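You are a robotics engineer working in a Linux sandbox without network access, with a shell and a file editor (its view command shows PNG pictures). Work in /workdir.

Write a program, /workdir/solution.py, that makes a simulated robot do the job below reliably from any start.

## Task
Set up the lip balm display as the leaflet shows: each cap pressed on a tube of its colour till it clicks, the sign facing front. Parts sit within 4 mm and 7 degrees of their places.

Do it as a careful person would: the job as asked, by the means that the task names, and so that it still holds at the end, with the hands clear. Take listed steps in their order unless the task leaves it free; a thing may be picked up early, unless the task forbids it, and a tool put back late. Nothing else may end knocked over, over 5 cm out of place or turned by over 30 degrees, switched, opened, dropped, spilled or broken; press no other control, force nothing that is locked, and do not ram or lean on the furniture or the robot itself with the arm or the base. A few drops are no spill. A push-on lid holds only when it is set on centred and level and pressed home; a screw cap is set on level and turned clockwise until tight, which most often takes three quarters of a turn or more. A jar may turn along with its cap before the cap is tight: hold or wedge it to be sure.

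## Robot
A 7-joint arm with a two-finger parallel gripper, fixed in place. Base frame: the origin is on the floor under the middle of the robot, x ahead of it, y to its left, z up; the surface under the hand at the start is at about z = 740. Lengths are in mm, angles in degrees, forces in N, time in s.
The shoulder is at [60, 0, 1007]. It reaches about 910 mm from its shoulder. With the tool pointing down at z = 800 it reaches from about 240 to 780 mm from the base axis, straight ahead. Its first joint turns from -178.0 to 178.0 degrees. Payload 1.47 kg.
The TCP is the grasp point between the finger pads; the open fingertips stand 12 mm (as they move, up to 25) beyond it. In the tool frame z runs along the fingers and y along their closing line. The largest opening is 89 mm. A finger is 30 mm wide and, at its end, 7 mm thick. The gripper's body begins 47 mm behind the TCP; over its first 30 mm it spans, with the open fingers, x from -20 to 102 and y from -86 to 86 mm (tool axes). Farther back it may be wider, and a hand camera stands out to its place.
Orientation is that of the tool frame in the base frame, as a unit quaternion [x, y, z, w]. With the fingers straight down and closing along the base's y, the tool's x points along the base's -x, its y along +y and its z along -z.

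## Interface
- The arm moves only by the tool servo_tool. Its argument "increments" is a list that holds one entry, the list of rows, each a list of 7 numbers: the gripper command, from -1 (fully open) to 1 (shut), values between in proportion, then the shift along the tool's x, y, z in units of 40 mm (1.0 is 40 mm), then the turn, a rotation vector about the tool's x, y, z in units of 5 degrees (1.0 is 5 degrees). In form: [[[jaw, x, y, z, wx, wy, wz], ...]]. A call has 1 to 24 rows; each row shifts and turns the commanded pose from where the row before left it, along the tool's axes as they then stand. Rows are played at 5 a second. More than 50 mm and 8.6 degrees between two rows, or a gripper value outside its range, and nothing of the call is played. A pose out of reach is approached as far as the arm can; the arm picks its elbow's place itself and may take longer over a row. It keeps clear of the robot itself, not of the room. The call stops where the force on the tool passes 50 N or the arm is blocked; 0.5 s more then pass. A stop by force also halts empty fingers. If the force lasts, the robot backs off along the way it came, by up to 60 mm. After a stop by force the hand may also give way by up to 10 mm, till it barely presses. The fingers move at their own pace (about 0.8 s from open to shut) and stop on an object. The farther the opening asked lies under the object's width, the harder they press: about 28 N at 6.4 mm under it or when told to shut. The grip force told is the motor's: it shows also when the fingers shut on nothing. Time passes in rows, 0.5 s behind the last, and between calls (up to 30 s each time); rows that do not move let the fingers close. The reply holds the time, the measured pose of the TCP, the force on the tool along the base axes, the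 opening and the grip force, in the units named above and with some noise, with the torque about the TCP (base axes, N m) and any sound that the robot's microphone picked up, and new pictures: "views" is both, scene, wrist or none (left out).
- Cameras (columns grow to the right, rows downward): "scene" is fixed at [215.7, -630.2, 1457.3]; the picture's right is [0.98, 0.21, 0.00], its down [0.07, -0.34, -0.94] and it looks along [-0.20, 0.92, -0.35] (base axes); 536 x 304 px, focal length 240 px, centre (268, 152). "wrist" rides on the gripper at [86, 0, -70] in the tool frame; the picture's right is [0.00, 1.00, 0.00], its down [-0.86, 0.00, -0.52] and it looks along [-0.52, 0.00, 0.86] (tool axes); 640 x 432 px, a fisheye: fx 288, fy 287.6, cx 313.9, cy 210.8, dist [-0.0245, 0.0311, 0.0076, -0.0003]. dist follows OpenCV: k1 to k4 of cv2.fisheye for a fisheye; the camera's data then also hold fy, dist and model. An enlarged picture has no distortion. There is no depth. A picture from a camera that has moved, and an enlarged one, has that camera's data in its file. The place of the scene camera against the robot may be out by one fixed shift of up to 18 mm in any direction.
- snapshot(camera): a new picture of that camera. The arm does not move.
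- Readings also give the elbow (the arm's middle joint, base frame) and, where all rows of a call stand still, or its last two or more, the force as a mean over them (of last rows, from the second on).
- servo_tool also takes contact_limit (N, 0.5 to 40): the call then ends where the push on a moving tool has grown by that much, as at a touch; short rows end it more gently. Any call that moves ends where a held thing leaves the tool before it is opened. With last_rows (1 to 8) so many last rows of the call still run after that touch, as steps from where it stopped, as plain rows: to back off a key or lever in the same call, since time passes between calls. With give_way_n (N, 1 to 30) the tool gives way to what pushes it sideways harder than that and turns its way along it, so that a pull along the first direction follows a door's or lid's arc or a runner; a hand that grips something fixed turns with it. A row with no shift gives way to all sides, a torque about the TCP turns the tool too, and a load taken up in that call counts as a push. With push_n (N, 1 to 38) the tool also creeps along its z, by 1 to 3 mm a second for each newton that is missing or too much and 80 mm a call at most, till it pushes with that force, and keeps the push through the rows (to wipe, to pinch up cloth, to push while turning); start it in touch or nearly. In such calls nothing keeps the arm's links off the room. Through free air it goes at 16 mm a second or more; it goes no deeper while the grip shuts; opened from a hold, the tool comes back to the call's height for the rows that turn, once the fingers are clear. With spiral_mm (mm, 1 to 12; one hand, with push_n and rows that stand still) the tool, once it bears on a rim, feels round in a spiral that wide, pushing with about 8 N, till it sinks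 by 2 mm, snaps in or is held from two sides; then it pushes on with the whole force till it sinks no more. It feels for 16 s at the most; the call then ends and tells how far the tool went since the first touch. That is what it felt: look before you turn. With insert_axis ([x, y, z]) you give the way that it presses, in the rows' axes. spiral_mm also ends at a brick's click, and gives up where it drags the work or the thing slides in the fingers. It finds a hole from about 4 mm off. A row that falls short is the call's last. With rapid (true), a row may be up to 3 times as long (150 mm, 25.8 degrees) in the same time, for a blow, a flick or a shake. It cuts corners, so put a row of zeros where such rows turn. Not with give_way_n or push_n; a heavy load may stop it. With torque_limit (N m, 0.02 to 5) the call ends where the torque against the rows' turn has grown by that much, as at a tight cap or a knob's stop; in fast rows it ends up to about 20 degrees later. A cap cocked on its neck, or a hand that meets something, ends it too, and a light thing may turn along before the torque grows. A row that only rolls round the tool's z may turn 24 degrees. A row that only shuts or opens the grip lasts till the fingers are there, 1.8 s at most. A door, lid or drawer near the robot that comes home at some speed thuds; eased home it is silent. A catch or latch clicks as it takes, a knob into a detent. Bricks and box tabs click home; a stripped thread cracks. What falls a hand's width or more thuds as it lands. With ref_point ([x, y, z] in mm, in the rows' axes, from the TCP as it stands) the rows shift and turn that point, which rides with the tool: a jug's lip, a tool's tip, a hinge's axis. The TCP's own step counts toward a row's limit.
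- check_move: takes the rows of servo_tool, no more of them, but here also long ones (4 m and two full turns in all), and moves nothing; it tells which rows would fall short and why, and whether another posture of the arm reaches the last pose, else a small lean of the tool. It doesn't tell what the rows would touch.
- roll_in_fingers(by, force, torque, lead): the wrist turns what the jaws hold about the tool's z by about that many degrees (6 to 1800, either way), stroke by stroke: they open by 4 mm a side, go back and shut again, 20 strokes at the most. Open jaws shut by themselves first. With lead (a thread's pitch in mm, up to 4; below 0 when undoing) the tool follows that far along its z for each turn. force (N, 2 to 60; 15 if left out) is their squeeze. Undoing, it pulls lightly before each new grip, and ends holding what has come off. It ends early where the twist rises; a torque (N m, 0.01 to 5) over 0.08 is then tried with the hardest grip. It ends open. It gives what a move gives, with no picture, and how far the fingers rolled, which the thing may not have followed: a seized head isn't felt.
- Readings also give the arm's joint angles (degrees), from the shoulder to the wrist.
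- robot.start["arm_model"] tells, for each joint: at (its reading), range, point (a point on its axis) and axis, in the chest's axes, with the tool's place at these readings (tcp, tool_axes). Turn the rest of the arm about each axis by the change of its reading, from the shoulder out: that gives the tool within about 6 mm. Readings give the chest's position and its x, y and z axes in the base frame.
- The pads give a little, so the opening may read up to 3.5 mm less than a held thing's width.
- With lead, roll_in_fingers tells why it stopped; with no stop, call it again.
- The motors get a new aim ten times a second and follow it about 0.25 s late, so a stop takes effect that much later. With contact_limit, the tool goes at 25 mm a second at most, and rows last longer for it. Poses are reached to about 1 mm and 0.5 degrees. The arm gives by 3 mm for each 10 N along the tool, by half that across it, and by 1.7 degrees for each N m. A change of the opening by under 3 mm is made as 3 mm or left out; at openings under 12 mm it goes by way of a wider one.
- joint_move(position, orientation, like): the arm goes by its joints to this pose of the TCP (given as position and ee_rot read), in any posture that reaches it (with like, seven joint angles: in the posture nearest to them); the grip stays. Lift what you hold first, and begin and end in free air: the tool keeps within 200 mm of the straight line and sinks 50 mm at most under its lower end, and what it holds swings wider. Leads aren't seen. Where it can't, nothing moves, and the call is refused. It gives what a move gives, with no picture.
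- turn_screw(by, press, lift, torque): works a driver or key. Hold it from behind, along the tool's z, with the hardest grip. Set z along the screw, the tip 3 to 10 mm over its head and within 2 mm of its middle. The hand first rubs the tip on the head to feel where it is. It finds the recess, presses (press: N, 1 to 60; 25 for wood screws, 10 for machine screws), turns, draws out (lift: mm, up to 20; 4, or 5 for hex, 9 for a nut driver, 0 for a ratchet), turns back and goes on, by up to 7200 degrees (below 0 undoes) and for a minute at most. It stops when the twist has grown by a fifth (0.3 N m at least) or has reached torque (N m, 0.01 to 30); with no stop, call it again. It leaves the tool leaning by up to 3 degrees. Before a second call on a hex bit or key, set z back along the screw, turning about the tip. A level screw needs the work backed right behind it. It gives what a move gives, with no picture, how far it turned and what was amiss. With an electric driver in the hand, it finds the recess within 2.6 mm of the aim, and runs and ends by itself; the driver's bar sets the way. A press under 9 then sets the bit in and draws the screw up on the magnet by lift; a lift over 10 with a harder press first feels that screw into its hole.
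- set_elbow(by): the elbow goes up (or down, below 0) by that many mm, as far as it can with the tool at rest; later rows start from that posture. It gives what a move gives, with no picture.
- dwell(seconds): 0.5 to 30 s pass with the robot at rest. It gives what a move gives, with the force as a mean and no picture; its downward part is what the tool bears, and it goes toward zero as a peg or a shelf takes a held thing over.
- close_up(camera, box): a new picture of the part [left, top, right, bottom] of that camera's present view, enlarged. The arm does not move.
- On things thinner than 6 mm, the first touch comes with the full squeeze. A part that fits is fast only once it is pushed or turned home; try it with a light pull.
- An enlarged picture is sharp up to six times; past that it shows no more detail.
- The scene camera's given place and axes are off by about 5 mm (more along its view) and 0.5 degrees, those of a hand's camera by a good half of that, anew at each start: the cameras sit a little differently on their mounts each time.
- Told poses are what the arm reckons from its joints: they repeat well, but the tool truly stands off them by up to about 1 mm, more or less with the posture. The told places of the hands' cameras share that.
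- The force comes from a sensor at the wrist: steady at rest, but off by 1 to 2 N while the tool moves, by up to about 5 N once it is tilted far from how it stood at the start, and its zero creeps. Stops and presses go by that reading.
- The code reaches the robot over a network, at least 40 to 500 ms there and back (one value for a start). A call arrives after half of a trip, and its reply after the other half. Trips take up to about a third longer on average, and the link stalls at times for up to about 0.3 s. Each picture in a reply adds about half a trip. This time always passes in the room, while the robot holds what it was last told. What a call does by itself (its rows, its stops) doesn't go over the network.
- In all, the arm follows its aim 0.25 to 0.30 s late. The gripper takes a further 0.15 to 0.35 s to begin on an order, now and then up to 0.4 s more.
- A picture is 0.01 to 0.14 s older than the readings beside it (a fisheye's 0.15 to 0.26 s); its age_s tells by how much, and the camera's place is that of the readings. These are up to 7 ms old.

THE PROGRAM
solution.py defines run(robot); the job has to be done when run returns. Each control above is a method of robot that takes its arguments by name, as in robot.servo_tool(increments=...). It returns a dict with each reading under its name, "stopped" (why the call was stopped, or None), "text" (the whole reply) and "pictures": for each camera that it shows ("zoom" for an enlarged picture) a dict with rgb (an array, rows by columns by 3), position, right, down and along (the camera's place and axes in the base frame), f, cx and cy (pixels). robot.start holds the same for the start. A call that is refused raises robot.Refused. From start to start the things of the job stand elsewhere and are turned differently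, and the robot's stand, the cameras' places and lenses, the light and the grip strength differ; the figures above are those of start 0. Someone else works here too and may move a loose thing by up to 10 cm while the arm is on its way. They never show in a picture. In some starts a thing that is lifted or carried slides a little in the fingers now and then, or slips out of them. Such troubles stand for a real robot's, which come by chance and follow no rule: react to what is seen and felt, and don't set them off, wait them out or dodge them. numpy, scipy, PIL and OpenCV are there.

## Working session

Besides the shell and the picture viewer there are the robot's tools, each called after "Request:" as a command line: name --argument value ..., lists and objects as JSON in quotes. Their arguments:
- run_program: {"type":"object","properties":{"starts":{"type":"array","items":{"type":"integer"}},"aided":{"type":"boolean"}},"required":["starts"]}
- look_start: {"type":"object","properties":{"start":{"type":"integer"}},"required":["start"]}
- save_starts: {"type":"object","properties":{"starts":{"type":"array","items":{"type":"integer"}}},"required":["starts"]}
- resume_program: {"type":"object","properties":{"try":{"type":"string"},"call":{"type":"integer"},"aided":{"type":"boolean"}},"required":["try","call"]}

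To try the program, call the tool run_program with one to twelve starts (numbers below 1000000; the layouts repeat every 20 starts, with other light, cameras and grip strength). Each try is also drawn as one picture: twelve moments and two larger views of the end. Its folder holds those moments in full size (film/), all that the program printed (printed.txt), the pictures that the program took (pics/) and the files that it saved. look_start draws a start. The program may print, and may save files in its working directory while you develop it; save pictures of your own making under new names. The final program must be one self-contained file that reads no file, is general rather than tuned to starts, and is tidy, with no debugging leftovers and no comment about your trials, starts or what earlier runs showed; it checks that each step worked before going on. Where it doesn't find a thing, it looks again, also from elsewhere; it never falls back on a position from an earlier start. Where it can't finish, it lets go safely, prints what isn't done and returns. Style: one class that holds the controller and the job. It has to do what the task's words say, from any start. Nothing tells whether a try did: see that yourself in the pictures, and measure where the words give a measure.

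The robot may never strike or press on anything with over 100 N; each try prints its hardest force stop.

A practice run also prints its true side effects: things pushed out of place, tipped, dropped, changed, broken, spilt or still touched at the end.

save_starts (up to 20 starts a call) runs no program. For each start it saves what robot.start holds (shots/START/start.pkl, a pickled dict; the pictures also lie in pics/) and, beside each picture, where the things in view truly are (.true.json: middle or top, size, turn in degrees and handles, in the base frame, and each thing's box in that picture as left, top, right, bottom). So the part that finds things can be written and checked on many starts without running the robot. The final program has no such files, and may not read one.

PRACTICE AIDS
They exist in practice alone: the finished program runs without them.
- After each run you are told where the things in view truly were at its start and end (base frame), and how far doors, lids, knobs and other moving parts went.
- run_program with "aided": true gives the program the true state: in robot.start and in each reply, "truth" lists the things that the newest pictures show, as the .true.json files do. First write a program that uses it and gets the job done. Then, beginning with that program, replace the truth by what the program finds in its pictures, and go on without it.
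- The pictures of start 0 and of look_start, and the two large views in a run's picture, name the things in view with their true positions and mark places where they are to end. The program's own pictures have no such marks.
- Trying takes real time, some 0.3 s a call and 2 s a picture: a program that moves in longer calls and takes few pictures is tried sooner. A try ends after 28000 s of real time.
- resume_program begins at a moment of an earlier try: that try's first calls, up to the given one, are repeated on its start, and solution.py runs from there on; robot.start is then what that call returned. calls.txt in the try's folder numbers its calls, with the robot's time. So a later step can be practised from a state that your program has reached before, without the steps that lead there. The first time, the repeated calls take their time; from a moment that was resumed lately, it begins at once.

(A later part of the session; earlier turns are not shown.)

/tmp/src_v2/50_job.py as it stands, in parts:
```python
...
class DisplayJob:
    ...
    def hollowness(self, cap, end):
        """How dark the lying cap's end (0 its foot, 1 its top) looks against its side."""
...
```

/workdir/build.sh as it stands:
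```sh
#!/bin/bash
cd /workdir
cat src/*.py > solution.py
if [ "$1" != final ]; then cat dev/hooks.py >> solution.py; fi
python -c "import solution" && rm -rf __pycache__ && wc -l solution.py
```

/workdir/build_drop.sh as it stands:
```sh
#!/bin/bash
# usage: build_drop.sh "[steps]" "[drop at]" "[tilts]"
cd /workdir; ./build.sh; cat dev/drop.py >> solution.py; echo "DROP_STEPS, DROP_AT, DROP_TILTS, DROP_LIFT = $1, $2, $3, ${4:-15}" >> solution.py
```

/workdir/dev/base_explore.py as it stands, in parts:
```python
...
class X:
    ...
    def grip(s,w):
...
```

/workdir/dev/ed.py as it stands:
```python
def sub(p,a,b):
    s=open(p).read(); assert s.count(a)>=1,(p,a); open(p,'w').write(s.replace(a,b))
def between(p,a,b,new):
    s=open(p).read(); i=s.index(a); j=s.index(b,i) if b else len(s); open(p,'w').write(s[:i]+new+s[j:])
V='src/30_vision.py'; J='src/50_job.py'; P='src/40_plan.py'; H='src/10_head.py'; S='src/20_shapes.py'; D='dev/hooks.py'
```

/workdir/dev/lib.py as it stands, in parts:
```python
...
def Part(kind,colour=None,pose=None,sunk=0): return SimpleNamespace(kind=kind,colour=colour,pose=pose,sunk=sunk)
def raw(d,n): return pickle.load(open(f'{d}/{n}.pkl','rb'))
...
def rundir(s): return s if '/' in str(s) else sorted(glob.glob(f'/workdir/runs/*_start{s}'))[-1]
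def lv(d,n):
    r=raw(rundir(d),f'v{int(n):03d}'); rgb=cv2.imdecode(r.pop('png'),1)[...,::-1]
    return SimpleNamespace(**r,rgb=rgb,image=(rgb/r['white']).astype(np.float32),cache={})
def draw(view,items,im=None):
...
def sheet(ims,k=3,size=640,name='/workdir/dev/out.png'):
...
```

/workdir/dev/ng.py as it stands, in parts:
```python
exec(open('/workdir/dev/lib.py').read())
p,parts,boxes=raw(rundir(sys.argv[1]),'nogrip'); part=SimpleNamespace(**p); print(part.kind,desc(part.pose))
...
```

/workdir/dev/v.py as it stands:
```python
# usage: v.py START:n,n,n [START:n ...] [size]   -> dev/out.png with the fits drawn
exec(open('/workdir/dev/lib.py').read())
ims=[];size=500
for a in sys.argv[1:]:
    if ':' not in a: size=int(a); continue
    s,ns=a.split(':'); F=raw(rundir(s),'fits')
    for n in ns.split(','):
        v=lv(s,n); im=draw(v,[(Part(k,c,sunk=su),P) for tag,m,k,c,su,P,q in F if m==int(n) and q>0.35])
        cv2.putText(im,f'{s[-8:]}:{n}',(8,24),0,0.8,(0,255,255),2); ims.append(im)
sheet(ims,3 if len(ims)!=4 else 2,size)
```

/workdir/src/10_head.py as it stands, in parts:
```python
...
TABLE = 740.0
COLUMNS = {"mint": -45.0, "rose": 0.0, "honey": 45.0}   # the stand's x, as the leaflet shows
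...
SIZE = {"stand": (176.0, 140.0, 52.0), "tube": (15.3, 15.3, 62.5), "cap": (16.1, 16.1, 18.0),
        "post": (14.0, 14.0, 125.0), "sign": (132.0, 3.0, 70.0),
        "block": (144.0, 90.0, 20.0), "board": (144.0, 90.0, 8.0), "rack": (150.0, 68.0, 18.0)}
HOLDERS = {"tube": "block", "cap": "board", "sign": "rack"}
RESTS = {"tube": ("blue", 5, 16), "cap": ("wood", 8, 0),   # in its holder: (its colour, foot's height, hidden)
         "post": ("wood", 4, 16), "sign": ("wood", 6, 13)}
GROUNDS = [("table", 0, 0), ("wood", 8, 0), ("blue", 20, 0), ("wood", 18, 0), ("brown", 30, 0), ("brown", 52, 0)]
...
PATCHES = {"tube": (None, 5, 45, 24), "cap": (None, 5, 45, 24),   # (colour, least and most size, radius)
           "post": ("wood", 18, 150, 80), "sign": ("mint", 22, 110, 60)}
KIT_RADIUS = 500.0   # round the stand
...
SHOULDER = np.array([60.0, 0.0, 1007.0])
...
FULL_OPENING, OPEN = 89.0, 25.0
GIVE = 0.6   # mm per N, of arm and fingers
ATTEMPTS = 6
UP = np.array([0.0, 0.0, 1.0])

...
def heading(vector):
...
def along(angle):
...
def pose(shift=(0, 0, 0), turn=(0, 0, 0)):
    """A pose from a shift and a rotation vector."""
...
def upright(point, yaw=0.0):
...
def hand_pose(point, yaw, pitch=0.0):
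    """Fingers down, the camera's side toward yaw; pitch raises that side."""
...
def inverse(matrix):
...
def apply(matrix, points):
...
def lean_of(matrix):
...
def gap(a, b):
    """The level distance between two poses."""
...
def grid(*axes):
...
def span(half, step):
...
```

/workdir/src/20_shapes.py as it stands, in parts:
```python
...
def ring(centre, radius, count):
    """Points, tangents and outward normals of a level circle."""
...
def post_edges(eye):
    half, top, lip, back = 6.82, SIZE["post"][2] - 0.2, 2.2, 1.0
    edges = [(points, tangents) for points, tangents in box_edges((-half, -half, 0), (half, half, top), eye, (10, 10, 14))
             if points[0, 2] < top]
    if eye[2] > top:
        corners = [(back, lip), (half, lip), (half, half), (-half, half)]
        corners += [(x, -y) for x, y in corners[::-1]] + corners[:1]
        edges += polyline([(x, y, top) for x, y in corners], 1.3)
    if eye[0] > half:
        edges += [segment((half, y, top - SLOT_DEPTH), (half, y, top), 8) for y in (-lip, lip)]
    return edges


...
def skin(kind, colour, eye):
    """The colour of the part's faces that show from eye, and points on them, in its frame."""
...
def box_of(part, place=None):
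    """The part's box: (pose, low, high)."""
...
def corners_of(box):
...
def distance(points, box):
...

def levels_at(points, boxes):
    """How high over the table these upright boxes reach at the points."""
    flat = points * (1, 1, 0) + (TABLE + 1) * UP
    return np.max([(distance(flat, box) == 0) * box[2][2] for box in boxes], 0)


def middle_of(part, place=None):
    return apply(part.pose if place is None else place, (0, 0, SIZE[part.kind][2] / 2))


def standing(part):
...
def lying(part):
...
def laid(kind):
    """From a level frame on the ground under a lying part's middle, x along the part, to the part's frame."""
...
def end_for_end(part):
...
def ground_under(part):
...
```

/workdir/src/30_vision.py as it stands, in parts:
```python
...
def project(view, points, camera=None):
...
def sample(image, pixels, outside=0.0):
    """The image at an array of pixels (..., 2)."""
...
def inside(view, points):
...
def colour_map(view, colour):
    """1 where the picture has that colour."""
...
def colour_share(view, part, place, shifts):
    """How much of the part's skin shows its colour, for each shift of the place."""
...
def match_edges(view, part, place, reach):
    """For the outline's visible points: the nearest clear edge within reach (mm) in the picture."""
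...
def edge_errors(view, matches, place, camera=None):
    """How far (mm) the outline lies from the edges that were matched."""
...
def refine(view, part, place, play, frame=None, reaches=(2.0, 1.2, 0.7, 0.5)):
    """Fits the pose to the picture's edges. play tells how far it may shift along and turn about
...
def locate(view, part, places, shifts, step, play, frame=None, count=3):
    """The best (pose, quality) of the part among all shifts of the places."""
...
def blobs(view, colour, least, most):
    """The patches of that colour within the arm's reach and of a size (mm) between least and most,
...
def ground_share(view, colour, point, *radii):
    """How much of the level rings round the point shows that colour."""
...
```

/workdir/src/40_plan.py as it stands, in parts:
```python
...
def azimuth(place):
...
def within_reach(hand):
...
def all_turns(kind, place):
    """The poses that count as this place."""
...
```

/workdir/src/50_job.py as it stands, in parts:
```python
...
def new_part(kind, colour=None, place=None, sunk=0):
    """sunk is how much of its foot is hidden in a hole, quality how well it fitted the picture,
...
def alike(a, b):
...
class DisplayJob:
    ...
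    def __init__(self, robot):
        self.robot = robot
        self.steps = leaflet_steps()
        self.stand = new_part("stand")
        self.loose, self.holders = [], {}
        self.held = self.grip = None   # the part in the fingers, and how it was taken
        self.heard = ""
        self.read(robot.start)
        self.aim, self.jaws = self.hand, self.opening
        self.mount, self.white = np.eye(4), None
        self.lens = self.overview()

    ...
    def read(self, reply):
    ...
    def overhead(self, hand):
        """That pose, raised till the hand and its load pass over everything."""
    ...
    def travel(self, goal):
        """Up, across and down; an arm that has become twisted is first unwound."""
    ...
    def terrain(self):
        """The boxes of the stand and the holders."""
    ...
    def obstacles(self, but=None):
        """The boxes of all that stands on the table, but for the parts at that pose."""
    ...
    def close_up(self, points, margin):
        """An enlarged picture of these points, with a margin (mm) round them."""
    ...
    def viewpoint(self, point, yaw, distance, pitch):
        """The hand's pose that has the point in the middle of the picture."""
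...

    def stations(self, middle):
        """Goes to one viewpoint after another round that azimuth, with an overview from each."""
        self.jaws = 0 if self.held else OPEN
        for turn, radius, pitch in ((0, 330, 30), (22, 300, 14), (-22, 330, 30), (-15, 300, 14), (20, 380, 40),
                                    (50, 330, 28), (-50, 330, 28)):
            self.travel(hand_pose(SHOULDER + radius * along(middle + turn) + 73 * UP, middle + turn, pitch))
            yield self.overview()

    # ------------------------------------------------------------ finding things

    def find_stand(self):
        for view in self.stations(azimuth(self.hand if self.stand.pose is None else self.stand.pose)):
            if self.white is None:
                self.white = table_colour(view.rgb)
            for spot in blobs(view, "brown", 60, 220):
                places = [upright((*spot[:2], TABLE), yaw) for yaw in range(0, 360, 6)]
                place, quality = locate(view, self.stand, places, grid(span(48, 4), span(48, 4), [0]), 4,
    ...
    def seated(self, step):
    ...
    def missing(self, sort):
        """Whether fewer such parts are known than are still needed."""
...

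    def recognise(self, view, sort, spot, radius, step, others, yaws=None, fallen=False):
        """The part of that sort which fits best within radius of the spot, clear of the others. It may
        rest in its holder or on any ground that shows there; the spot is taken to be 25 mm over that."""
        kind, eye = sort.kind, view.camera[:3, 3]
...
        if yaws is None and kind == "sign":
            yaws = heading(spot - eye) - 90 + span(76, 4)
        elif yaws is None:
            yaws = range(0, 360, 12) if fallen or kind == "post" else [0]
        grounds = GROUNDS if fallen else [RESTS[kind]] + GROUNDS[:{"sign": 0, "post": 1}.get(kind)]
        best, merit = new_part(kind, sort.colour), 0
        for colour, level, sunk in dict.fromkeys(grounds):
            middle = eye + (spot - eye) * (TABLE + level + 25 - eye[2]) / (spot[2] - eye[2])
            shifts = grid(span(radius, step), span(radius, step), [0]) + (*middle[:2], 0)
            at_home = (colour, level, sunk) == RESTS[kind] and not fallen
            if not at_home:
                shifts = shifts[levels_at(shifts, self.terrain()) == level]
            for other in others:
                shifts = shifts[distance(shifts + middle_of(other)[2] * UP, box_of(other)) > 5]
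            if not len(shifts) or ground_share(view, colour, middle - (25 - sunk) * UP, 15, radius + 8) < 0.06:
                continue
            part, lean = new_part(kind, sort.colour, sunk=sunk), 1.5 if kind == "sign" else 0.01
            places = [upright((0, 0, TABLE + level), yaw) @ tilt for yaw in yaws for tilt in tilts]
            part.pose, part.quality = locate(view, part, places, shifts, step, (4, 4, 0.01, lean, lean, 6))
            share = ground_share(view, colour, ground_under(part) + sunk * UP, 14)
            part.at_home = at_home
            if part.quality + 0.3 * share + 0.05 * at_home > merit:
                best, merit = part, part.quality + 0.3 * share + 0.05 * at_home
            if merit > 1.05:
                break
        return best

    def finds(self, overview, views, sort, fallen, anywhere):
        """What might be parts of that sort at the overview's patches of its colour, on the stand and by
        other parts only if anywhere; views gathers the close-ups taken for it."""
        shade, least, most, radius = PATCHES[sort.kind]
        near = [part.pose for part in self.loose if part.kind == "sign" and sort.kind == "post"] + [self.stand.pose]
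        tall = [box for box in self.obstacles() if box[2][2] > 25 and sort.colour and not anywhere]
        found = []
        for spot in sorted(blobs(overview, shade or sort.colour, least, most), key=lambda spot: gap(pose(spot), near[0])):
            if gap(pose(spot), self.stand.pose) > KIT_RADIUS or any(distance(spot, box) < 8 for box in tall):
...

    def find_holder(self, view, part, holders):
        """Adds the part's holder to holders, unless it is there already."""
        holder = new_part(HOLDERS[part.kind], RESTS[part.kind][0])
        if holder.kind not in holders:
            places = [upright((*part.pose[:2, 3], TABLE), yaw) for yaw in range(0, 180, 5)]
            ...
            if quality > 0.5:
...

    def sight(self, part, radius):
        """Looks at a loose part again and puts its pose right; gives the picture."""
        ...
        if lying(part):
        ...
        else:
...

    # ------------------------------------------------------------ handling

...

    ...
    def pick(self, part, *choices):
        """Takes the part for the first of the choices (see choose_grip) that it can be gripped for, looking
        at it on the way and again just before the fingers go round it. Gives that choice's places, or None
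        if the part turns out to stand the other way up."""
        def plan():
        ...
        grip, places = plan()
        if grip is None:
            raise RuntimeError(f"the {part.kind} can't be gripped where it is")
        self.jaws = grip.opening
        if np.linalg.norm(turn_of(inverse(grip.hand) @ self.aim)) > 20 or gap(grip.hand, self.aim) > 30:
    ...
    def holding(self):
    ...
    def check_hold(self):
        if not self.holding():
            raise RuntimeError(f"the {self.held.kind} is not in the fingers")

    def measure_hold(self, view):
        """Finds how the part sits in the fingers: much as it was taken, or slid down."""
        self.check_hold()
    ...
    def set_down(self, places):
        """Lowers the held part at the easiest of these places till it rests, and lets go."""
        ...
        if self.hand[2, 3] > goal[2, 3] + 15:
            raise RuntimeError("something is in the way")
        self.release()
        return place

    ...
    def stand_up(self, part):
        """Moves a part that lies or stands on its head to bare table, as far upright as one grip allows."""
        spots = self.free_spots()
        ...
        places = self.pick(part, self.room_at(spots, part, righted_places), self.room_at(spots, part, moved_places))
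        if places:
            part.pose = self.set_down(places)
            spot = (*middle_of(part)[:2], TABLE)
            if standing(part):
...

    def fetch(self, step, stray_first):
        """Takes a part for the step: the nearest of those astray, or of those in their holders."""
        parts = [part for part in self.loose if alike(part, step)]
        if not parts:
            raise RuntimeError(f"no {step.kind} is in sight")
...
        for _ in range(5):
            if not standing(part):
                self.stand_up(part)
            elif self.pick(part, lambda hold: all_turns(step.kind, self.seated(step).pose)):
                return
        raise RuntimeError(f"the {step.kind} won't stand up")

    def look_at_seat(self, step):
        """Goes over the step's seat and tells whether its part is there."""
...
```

View /workdir/dev/out.png

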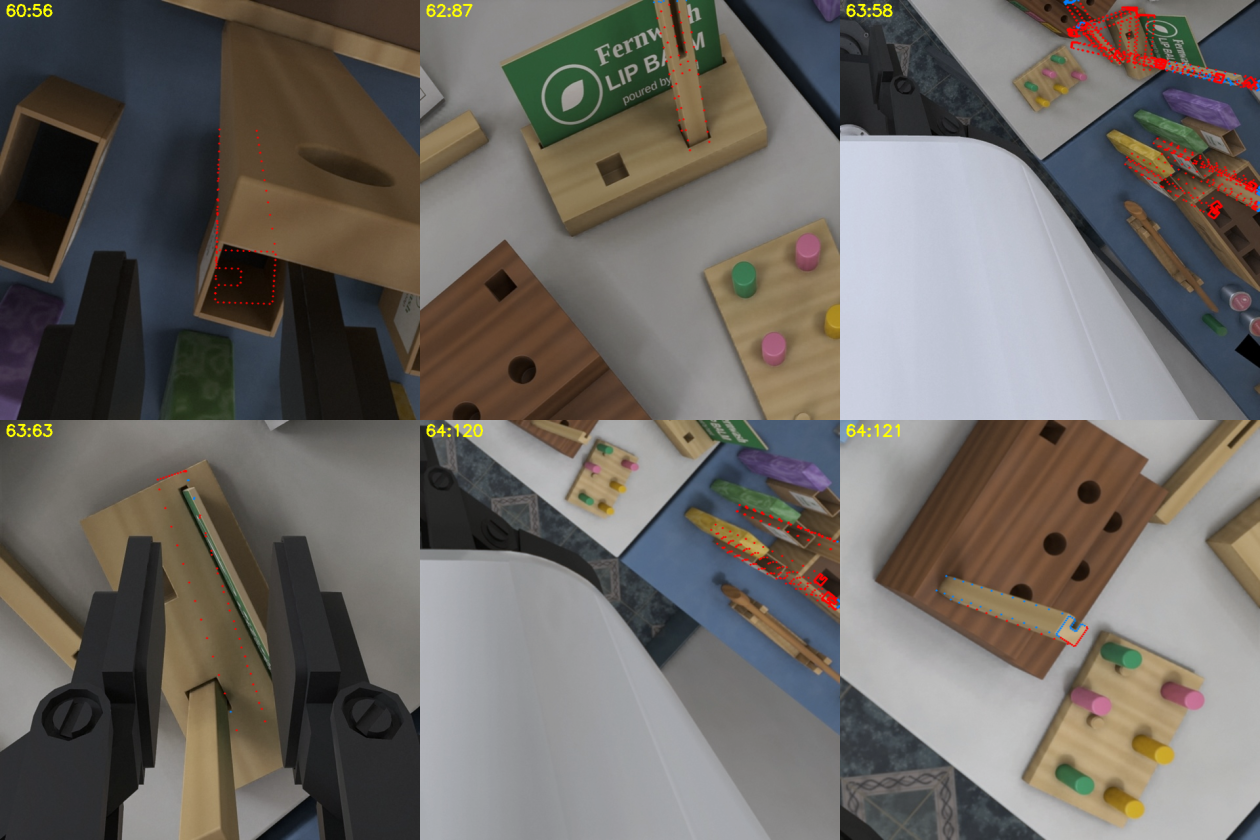

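```bash
cd /workdir && grep -n "lean 90.0 q 0.[6-9].*err \[ *-\?[0-4]\.[0-9]* *-\?[0-5]\." runs/025_start6[0-4]/log.txt | grep post | sed 's/  */ /g' | cut -c1-170 | head; python dev/v.py 62:88 61:69,93 63:35 500
```

```text
runs/025_start60/log.txt:710:[ 395.7] loc v169 post [527.6 288.5 747. ] yaw 57.2 lean 90.0 q 0.62 err [ 2.6 4.3 -11. ] tilt 100 yaw 138.0
runs/025_start60/log.txt:714:[ 395.7] loc v169 post [527.6 288.5 747. ] yaw 57.2 lean 90.0 q 0.62 err [ 2.6 4.3 -11. ] tilt 100 yaw 138.0
runs/025_start61/log.txt:295:[ 166.7] loc v69 post [ 303.9 -296.7 747. ] yaw -74.4 lean 90.0 q 0.69 err [ 0.8 1.2 -0. ] tilt 90 yaw 107.0
runs/025_start61/log.txt:590:[ 295.9] loc v123 post [ 303.6 -296.5 747. ] yaw -78.0 lean 90.0 q 0.76 err [ 0.5 1.3 -0. ] tilt 90 yaw 107.0
runs/025_start63/log.txt:138:[ 134.9] loc v35 post [668.7 283.3 747. ] yaw -33.9 lean 90.0 q 0.65 err [ 1.7 5.8 -0. ] tilt 90 yaw -158.0
runs/025_start63/log.txt:142:[ 134.9] loc v35 post [668.7 283.3 747. ] yaw -33.9 lean 90.0 q 0.65 err [ 1.7 5.8 -0. ] tilt 90 yaw -158.0
runs/025_start63/log.txt:166:[ 159.0] loc v44 post [567.3 355.1 747. ] yaw -42.1 lean 90.0 q 0.60 err [0.1 2.3 0. ] tilt 90 yaw -158.0
runs/025_start63/log.txt:197:[ 187.5] loc v53 post [571. 356.8 747. ] yaw 86.6 lean 90.0 q 0.60 err [ 4.1 4.4 -0. ] tilt 90 yaw -158.0
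runs/025_start63/log.txt:200:[ 187.5] loc v53 post [571. 356.8 747. ] yaw 86.6 lean 90.0 q 0.60 err [ 4.1 4.4 -0. ] tilt 90 yaw -158.0
runs/025_start63/log.txt:203:[ 187.5] loc v53 post [571. 356.8 747. ] yaw 86.6 lean 90.0 q 0.60 err [ 4.1 4.4 -0. ] tilt 90 yaw -158.0
```

View /workdir/dev/out.png

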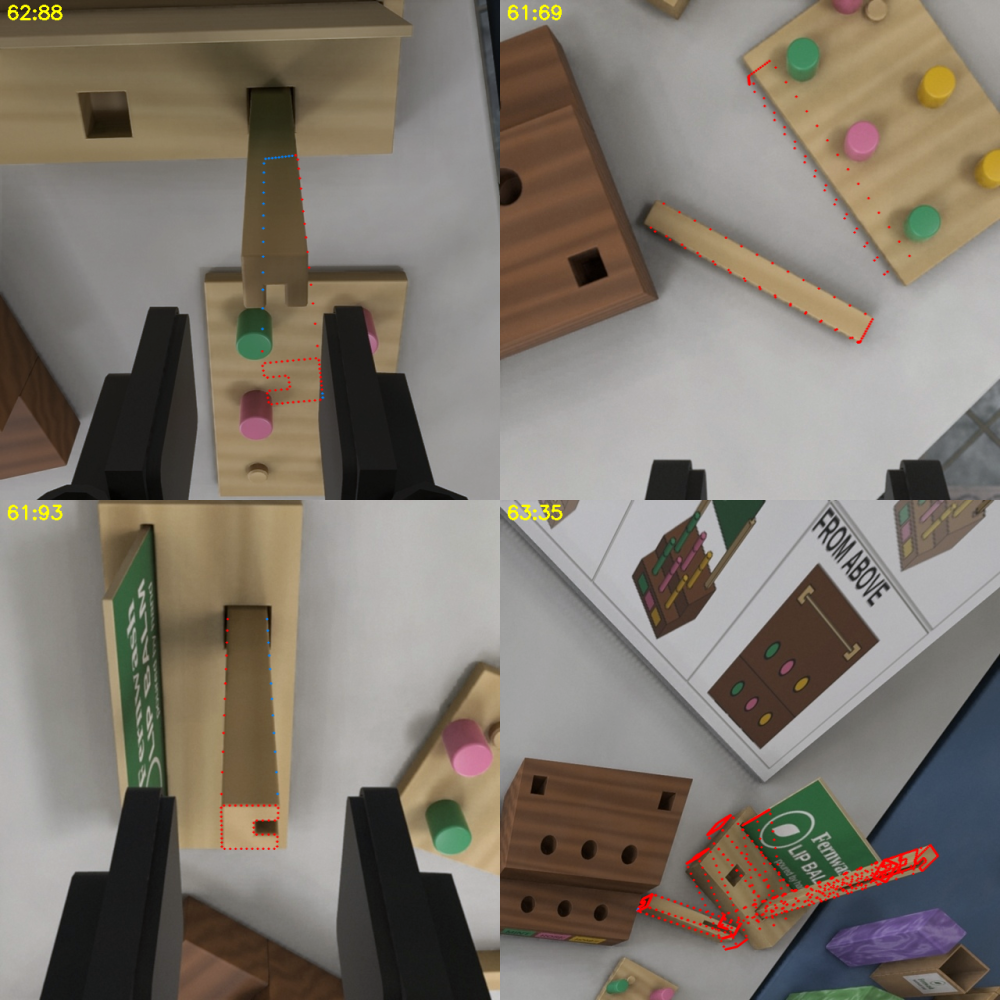

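```bash
cd /workdir && sed -i 's/    return SimpleNamespace(\*\*r,rgb=rgb/    r.setdefault("boxes",r.pop("parts",[]))\n    return SimpleNamespace(**r,rgb=rgb/' dev/lib.py && cat > /tmp/t1.py <<'E'
exec(open('/workdir/dev/lib.py').read())
v=lv(62,88); part=Part('post',None,upright((731,116,744),-150),16)
colour_map(v,'wood'); h,s,val=v.cache['hsv']
_,pts=skin('post',None,apply(inverse(part.pose),v.camera[:3,3])); px=project(v,apply(part.pose,pts))
print(sample(h,px).round(0),sample(s,px).round(2),sample(val,px).round(2),sep='\n')
print(refine(v,part,part.pose,(4,4,.01,.01,.01,6))[1], colour_share(v,part,part.pose,np.zeros((1,3))))
ims=[(colour_map(v,'wood')*255).astype(np.uint8)[...,None].repeat(3,2)]
for s,n in ((61,69),(61,123),(63,35)):
    v=lv(s,n); F=[f for f in raw(rundir(s),'fits') if f[1]==n and f[2]=='post' and lean_of(f[5])>45]; f=max(F,key=lambda f:f[-1]); part=Part('post',None,f[5])
    m=match_edges(v,part,f[5],0.5); im=draw(v,[(part,f[5])])
    e=edge_errors(v,m,f[5]); 
    for p,x in zip(m.pixels,e):
        if abs(x)*m.scale<max(0.9,0.3*m.scale): cv2.circle(im,tuple(np.round(p*8).astype(int)),10,(0,255,0),-1,cv2.LINE_AA,shift=3)
    c=project(v,middle_of(part)).astype(int); c=np.clip(c,200,440); ims.append(cv2.resize(im[c[1]-200:c[1]+200,c[0]-200:c[0]+200],(640,640))); print(m.share,colour_share(v,part,f[5],np.zeros((1,3))),m.scale)
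sheet(ims,2,560)
E
python /tmp/t1.py
```

```text
[55. 57. 57. 54. 54. 54. 56. 53. 43. 45. 44. 43. 38. 39. 39. 40. 36. 37. 36. 36.]
[0.51 0.5  0.54 0.5  0.44 0.46 0.44 0.42 0.45 0.45 0.46 0.44 0.46 0.46 0.47 0.45 0.45 0.46 0.47 0.44]
[0.27 0.27 0.27 0.28 0.35 0.32 0.33 0.36 0.5  0.48 0.49 0.54 0.57 0.55 0.56 0.6  0.65 0.62 0.62 0.65]
0.9154929577464789 [0.6]
0.6935483870967742 [1.] 2.495250331549016
0.7741935483870968 [1.] 2.4865937433078726
0.6448598130841121 [1.] 0.6245844526911387
```

View /workdir/dev/out.png

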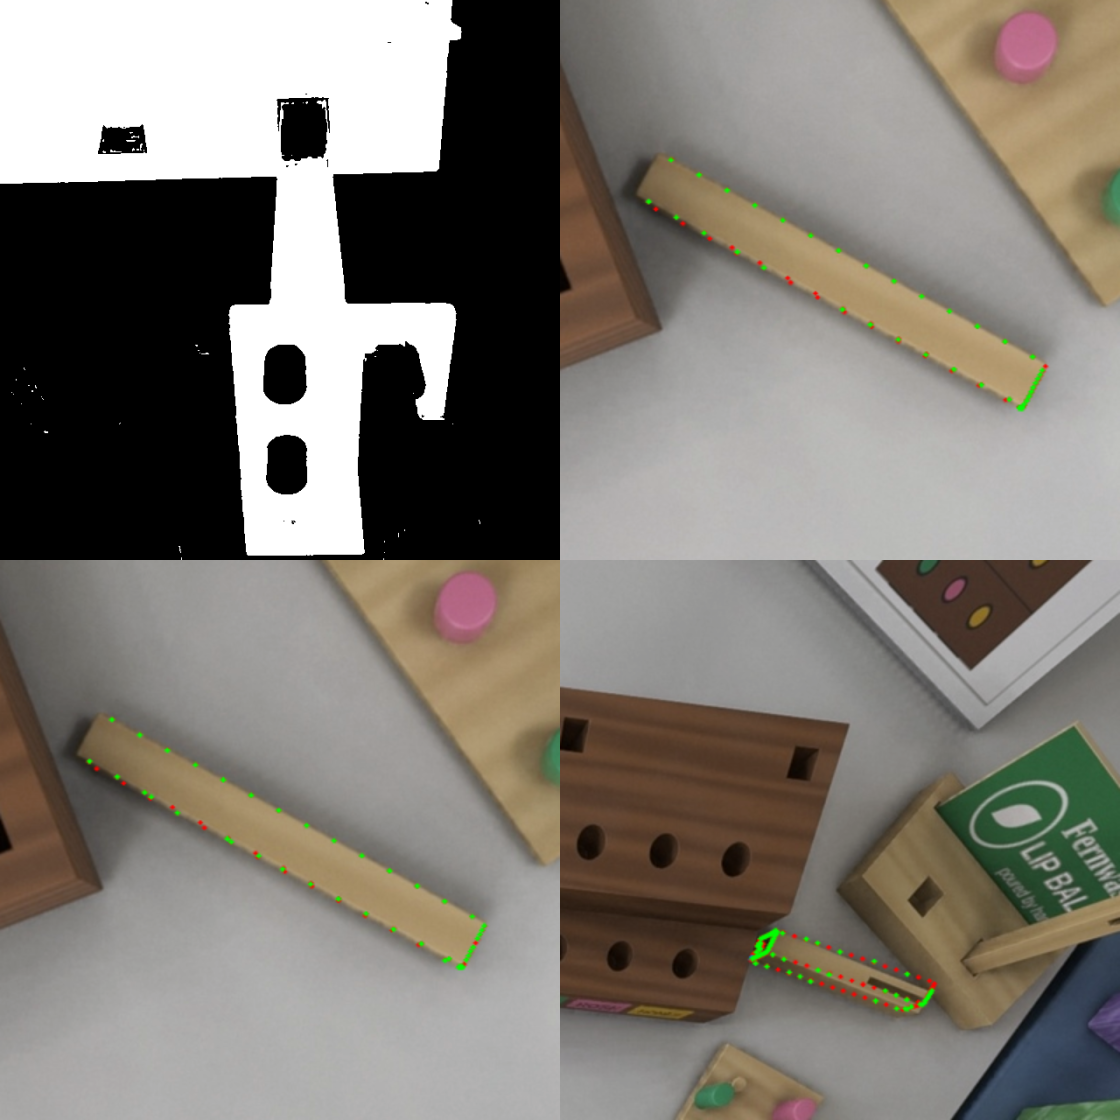

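```bash
cd /workdir && python dev/ng.py 61; sed -n 347,350p runs/025_start61/log.txt | cut -c1-150; grep -n "loc v8[0-9] post.*q 0.[7-9]" runs/025_start61/log.txt | cut -c1-150
```

```text
post [ 527.59 -439.55  744.  ] yaw -165.98 lean 0.00
48.5 [-73.5 -32.5   0. ] [73.5 32.5 18. ] [ 537.71 -407.3   740.  ] yaw 103.36 lean 0.00
4.5 [-7. -7.  0.] [  7.   7. 125.] [ 528.7  -451.05  744.  ] yaw -167.24 lean 0.00
37.9 [-66.   -1.5   0. ] [66.   1.5 70. ] [ 556.49 -402.87  746.  ] yaw -77.34 lean 3.19
(np.int64(0), np.float64(6.470940455821854), np.float64(33.142322546100644), np.float64(0.0), np.float64(5.0), [])
(np.int64(0), np.float64(6.6938243227743595), np.float64(32.7518301900399), np.float64(0.0), np.float64(0.0), [])
(np.int64(0), np.float64(6.6994257989497585), np.float64(32.369440507891), np.float64(0.0), np.float64(5.0), [])
(np.int64(0), np.float64(7.134696710836662), np.float64(33.267440128085724), np.float64(11.999999999999943), np.float64(5.0), [])
(np.int64(0), np.float64(7.353677927753206), np.float64(32.882843262484556), np.float64(11.999999999999943), np.float64(0.0), [])
(np.int64(0), np.float64(7.359169869696842), np.float64(32.50607015070156), np.float64(11.999999999999943), np.float64(5.0), [])
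[ 222.6]   > pick post  call 138
[ 222.6]     > unwind call 138
[ 232.6]     loc v93 post  [ 527.6 -439.6  744. ] yaw -166.0 lean 0.0 q 0.98 err [-0.4  0.4  0.5] tilt 0 yaw -166.0
[ 232.6]     !! the post can't be gripped where it is
342:[ 207.7]     loc v86 post  [ 528.7 -451.1  744. ] yaw -167.2 lean 0.0 q 0.78 err [  0.7 -11.1   0.5] tilt 0 yaw -166.0
```

```bash
cd /workdir && cat > /tmp/e4.py <<'E'
exec(open('dev/ed.py').read())
sub(S,'''             if points[0, 2] < top]''','''             if points[0, 2] < top or eye[2] <= top]''')
between(S,'def levels_at','def middle_of','''def levels_at(points, boxes):
    """How high over the table these upright boxes reach at the points, or right beside them."""
    flat = points * (1, 1, 0) + (TABLE + 1) * UP
    return np.max([(distance(flat, box) < 5) * box[2][2] for box in boxes], 0)


''')
between(J,'    def stations(self, middle):','    # ------------------------------------------------------------ finding things','''    def stations(self, middle, spots=()):
        """Goes to one viewpoint after another round that azimuth, and over the spots, with an overview from each."""
        self.jaws = 0 if self.held else OPEN
        hands = [hand_pose(SHOULDER + radius * along(middle + turn) + 73 * UP, middle + turn, pitch)
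                 for turn, radius, pitch in STATIONS]
        hands[2:2] = [self.overhead(within_reach(self.viewpoint(spot, azimuth(pose(spot)) + turn, 340, 15)))
                      for spot in spots for turn in (-100, 0, 100)]
        for hand in hands:
            self.travel(hand)
            yield self.overview()

''')
sub(H,'ATTEMPTS = 6\n','''STATIONS = ((0, 330, 30), (22, 300, 14), (-22, 330, 30), (-15, 300, 14), (20, 380, 40),   # of the hand, to look round:
            (50, 330, 28), (-50, 330, 28))                                                # (azimuth, radius, pitch)
ATTEMPTS = 6
''')
between(J,'    def recognise(self','    def find_holder','''    def recognise(self, view, sort, spot, radius, step, others, yaws=None, fallen=False):
        """The part of that sort which fits best within radius of the spot, clear of the others. It may
        rest in its holder or on any ground that is there; the spot is taken to be 25 mm over that."""
        kind, eye = sort.kind, view.camera[:3, 3]
        tilts = [laid(kind)] if fallen else [pose(turn=(lean, 0, 0)) for lean in ((-8, -4, 4, 8) if kind == "sign" else (0,))]
        if yaws is None and kind == "sign":
            yaws = heading(spot - eye) - 90 + span(76, 4)
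        elif yaws is None:
            yaws = range(0, 360, 6 if kind == "post" else 12) if fallen or kind == "post" else [0]
        grounds = GROUNDS if fallen else [RESTS[kind]] + GROUNDS[:{"sign": 0, "post": 1}.get(kind)]
        best, merit = new_part(kind, sort.colour), 0
        for colour, level, sunk in dict.fromkeys(grounds):
            middle = eye + (spot - eye) * (TABLE + level + 25 - eye[2]) / (spot[2] - eye[2])
            shifts = grid(span(radius, step), span(radius, step), [0]) + (*middle[:2], 0)
            part, lean = new_part(kind, sort.colour, sunk=sunk), 1.5 if kind == "sign" else 0.01
            part.at_home = (colour, level, sunk) == RESTS[kind] and not fallen
            shifts = shifts[self.allows(part, shifts + (TABLE + level) * UP, others)]
            if not len(shifts) or ground_share(view, colour, middle - (25 - sunk) * UP, 15, radius + 8) < 0.06:
                continue
            places = [upright((0, 0, TABLE + level), yaw) @ tilt for yaw in yaws for tilt in tilts]
            part.pose, part.quality = locate(view, part, places, shifts, step, (4, 4, 0.01, lean, lean, 6))
            score = part.quality + 0.3 * ground_share(view, colour, ground_under(part) + sunk * UP, 14) + 0.05 * part.at_home
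            if score > merit and self.allows(part, np.array([(*middle_of(part)[:2], TABLE + level)]), others)[0]:
                best, merit = part, score
            if merit > 1.05:
                break
        return best

    def allows(self, part, feet, others):
        """At which of these points the part can rest: clear of the others, and on the ground there or in
        its holder. Posts share their holder with the sign, and leave it only by the robot's hand."""
        flat, possible = feet * (1, 1, 0), np.ones(len(feet), bool)
        for other in others:
            possible &= distance(flat + middle_of(other)[2] * UP, box_of(other)) > 6
        if not part.at_home:
            possible &= levels_at(feet, self.terrain()) == feet[:, 2] - TABLE
        if part.kind == "post":
            hints = [(other.pose[:3, 3], 75) for other in others if other.kind == "sign"] if part.at_home else [
                (spot, 220) for spot in self.mishaps]
            possible &= np.any([np.linalg.norm(flat - spot * (1, 1, 0), axis=1) < reach for spot, reach in hints], 0)
        return possible

    def finds(self, overview, views, sort, fallen, anywhere):
        """What might be parts of that sort at the overview's patches of its colour, on the stand and by
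        other parts only if anywhere; views gathers the close-ups taken for it."""
        shade, least, most, radius = PATCHES[sort.kind]
        near = self.mishaps[::-1] * fallen + [part.pose[:3, 3] for part in self.loose if part.kind == "sign" and sort.kind == "post"]
        near.append(self.stand.pose[:3, 3])
        tall = [box for box in self.obstacles() if box[2][2] > 25 and sort.colour and not anywhere]
        found = []
        for spot in sorted(blobs(overview, shade or sort.colour, least, most), key=lambda spot: np.linalg.norm(spot - near[0])):
            if gap(pose(spot), self.stand.pose) > KIT_RADIUS or any(distance(spot, box) < 8 for box in tall):
                continue
            for _ in range(3):
                if not self.missing(sort):
                    return
                rim = ring(spot, radius + 15, 8)[0]
                if not any(inside(view, rim).all() for view in views):
                    views.append(self.close_up(spot, 115))
                view = next((view for view in views if inside(view, rim).all()), views[-1])
                part = self.recognise(view, sort, spot, radius, 2.5, self.parts() + found, fallen=fallen)
                if part.quality < 0.5:
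                    break
                if not inside(view, corners_of(box_of(part))).all():
                    part = self.look_closer(part, 20, self.parts() + found)[1]
                if part.quality < 0.5 or not inside(overview, corners_of(box_of(part))).all():
                    break
                found.append(part)
                yield part

    def take_stock(self):
        """Finds the loose parts, from one viewpoint after another till none is missing. A part that is
        astray or fits poorly counts once it has shown at the same place from two viewpoints."""
        self.loose, hunches, holders = [], [], {}
        sorts = [new_part(kind, colour) for kind in ("tube", "cap") for colour in COLUMNS] + [new_part("sign"), new_part("post")]
        for count, overview in enumerate(self.stations(azimuth(self.stand.pose), self.mishaps[-1:])):
            views, earlier = [], list(hunches)
            for fallen, sort in [(False, sort) for sort in sorts] + [(True, sort) for sort in sorts if count and sort.kind != "sign"]:
                for part in self.finds(overview, views, sort, fallen, count > 0):
                    twins = [other for other in earlier if alike(other, part) and lying(other) == fallen
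                             and np.linalg.norm(middle_of(other) - middle_of(part)) < 3 + SIZE[part.kind][2] / 15]
                    if part.quality > 0.82 and part.at_home or any(part.quality + twin.quality > 1.3 for twin in twins):
                        self.loose.append(max(twins + [part], key=lambda part: part.quality))
                    else:
                        hunches.append(part)
            for part in self.loose:
                if part.at_home and part.kind in HOLDERS:
                    self.find_holder(overview, part, holders)
            self.holders.update(holders)
            if not any(self.missing(sort) for sort in sorts):
                break

''')
between(J,'    def sight(self, part, radius):','    # ------------------------------------------------------------ handling','''    def look_closer(self, part, radius, others):
        """A close-up of the part, and the best fit in it within radius."""
        view = self.close_up(corners_of(box_of(part)), radius + 8)
        if lying(part):
            yaws = heading(part.pose[:3, 2]) + grid((0, 180) if part.kind == "tube" else (0,), span(radius, 6)).sum(1)
        else:
            yaws = heading(part.pose[:3, 0]) + {"post": grid(range(0, 360, 90), span(6, 6)).sum(1),
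                                                "sign": span(radius / 3, 2)}.get(part.kind, np.zeros(1))
        return view, self.recognise(view, part, ground_under(part) + 25 * UP, radius, 1.5, others, yaws, lying(part))

    def sight(self, part, radius):
        """Looks at a loose part again and puts its pose right; gives the picture."""
        view, found = self.look_closer(part, radius, [other for other in self.parts() if other is not part])
        if found.quality < 0.6:
            raise RuntimeError(f"the {part.kind} is not where it was")
        part.pose, part.sunk = found.pose, found.sunk
        if part.kind == "cap" and standing(part) and hollowness(view, part, 1) > 0.35:
            part.pose = end_for_end(part)
        return view

''')
sub(J,'''        self.heard = ""
        self.read(robot.start)''','''        self.mishaps, self.heard = [], ""   # the points of the table over which parts were lost or set down
        self.read(robot.start)''')
sub(J,'''        self.mishaps, self.heard = [], ""   # the points of the table over which parts were lost or set down
''','''        self.mishaps = []   # the points of the table where parts were lost or set down
        self.heard = ""
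''')
sub(J,'''        if not self.holding():
            self.held = None
            self.set_jaws''','''        if not self.holding():
            if self.held:
                self.mishaps.append(np.array([*self.hand[:2, 3], TABLE]))
            self.held = None
            self.set_jaws''')
sub(J,'''            raise RuntimeError("something is in the way")
''','''            raise RuntimeError("something is in the way")
        self.mishaps.append(np.array([*place[:2, 3], TABLE]))
''')
# grips that can't seat the part: regrip by way of the table
sub(J,'''        if grip is None:
            raise RuntimeError(f"the {part.kind} can't be gripped where it is")
        self.jaws = grip.opening''','''        if grip is None:
            return None
        self.jaws = grip.opening''')
sub(J,'''Gives that choice's places, or None
        if the part turns out to stand the other way up."""''','''Gives that choice's places, or None
        if there is no such grip or the part turns out to stand the other way up."""''')
between(J,'    def fetch(self, step, stray_first):','    def look_at_seat','''    def fetch(self, step, stray_first):
        """Takes a part for the step: the nearest of those astray, or of those in their holders."""
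        parts = [part for part in self.loose if alike(part, step)]
        if not parts:
            raise RuntimeError(f"no {step.kind} is in sight")
        part = min(parts, key=lambda part: (part.at_home == stray_first, gap(part.pose, pose(SHOULDER))))
        for _ in range(4):
            if standing(part) and self.pick(part, lambda hold: all_turns(step.kind, self.seated(step).pose)):
                return
            if part.kind != "sign":
                self.stand_up(part)
        raise RuntimeError(f"the {step.kind} can't be gripped for its place")

''')
sub(J,'''"""Moves a part that lies or stands on its head to bare table, as far upright as one grip allows."""''','''"""Moves a part to bare table, as far upright as one grip allows."""''')
sub(J,'''        if places:
            part.pose = self.set_down(places)
''','''        if places is None:
            raise RuntimeError(f"the {part.kind} can't be gripped where it is")
        if places:
            part.pose = self.set_down(places)
''')
E
python /tmp/e4.py && grep -n "def stand_up" -A22 src/50_job.py
```

```text
603:    def stand_up(self, part):
604-        """Moves a part to bare table, as far upright as one grip allows."""
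605-        spots = self.free_spots()
606-        if lying(part) and part.kind != "tube":
607-            self.look_at_ends(part)
608-        places = self.pick(part, self.room_at(spots, part, righted_places), self.room_at(spots, part, moved_places))
609-        if places is None:
610-            raise RuntimeError(f"the {part.kind} can't be gripped where it is")
611-        if places:
612-            part.pose = self.set_down(places)
613-            spot = (*middle_of(part)[:2], TABLE)
614-            if standing(part):
615-                part.pose = upright(spot, heading(part.pose[:3, 0]))
616-            elif lying(part):
617-                part.pose = upright(spot, heading(part.pose[:3, 2])) @ laid(part.kind)
618-            self.loose.append(part)
619-
620-    def fetch(self, step, stray_first):
621-        """Takes a part for the step: the nearest of those astray, or of those in their holders."""
622-        parts = [part for part in self.loose if alike(part, step)]
623-        if not parts:
624-            raise RuntimeError(f"no {step.kind} is in sight")
625-        part = min(parts, key=lambda part: (part.at_home == stray_first, gap(part.pose, pose(SHOULDER))))
```

```bash
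cd /workdir && python - <<'E'
exec(open('dev/ed.py').read())
sub(J,'''        if places is None:
            raise RuntimeError(f"the {part.kind} can't be gripped where it is")
        if places:''','''        if places:''')
E
./build_drop.sh "[12,13]" "[12]" "[0]"
```

```text
1525 solution.py
```

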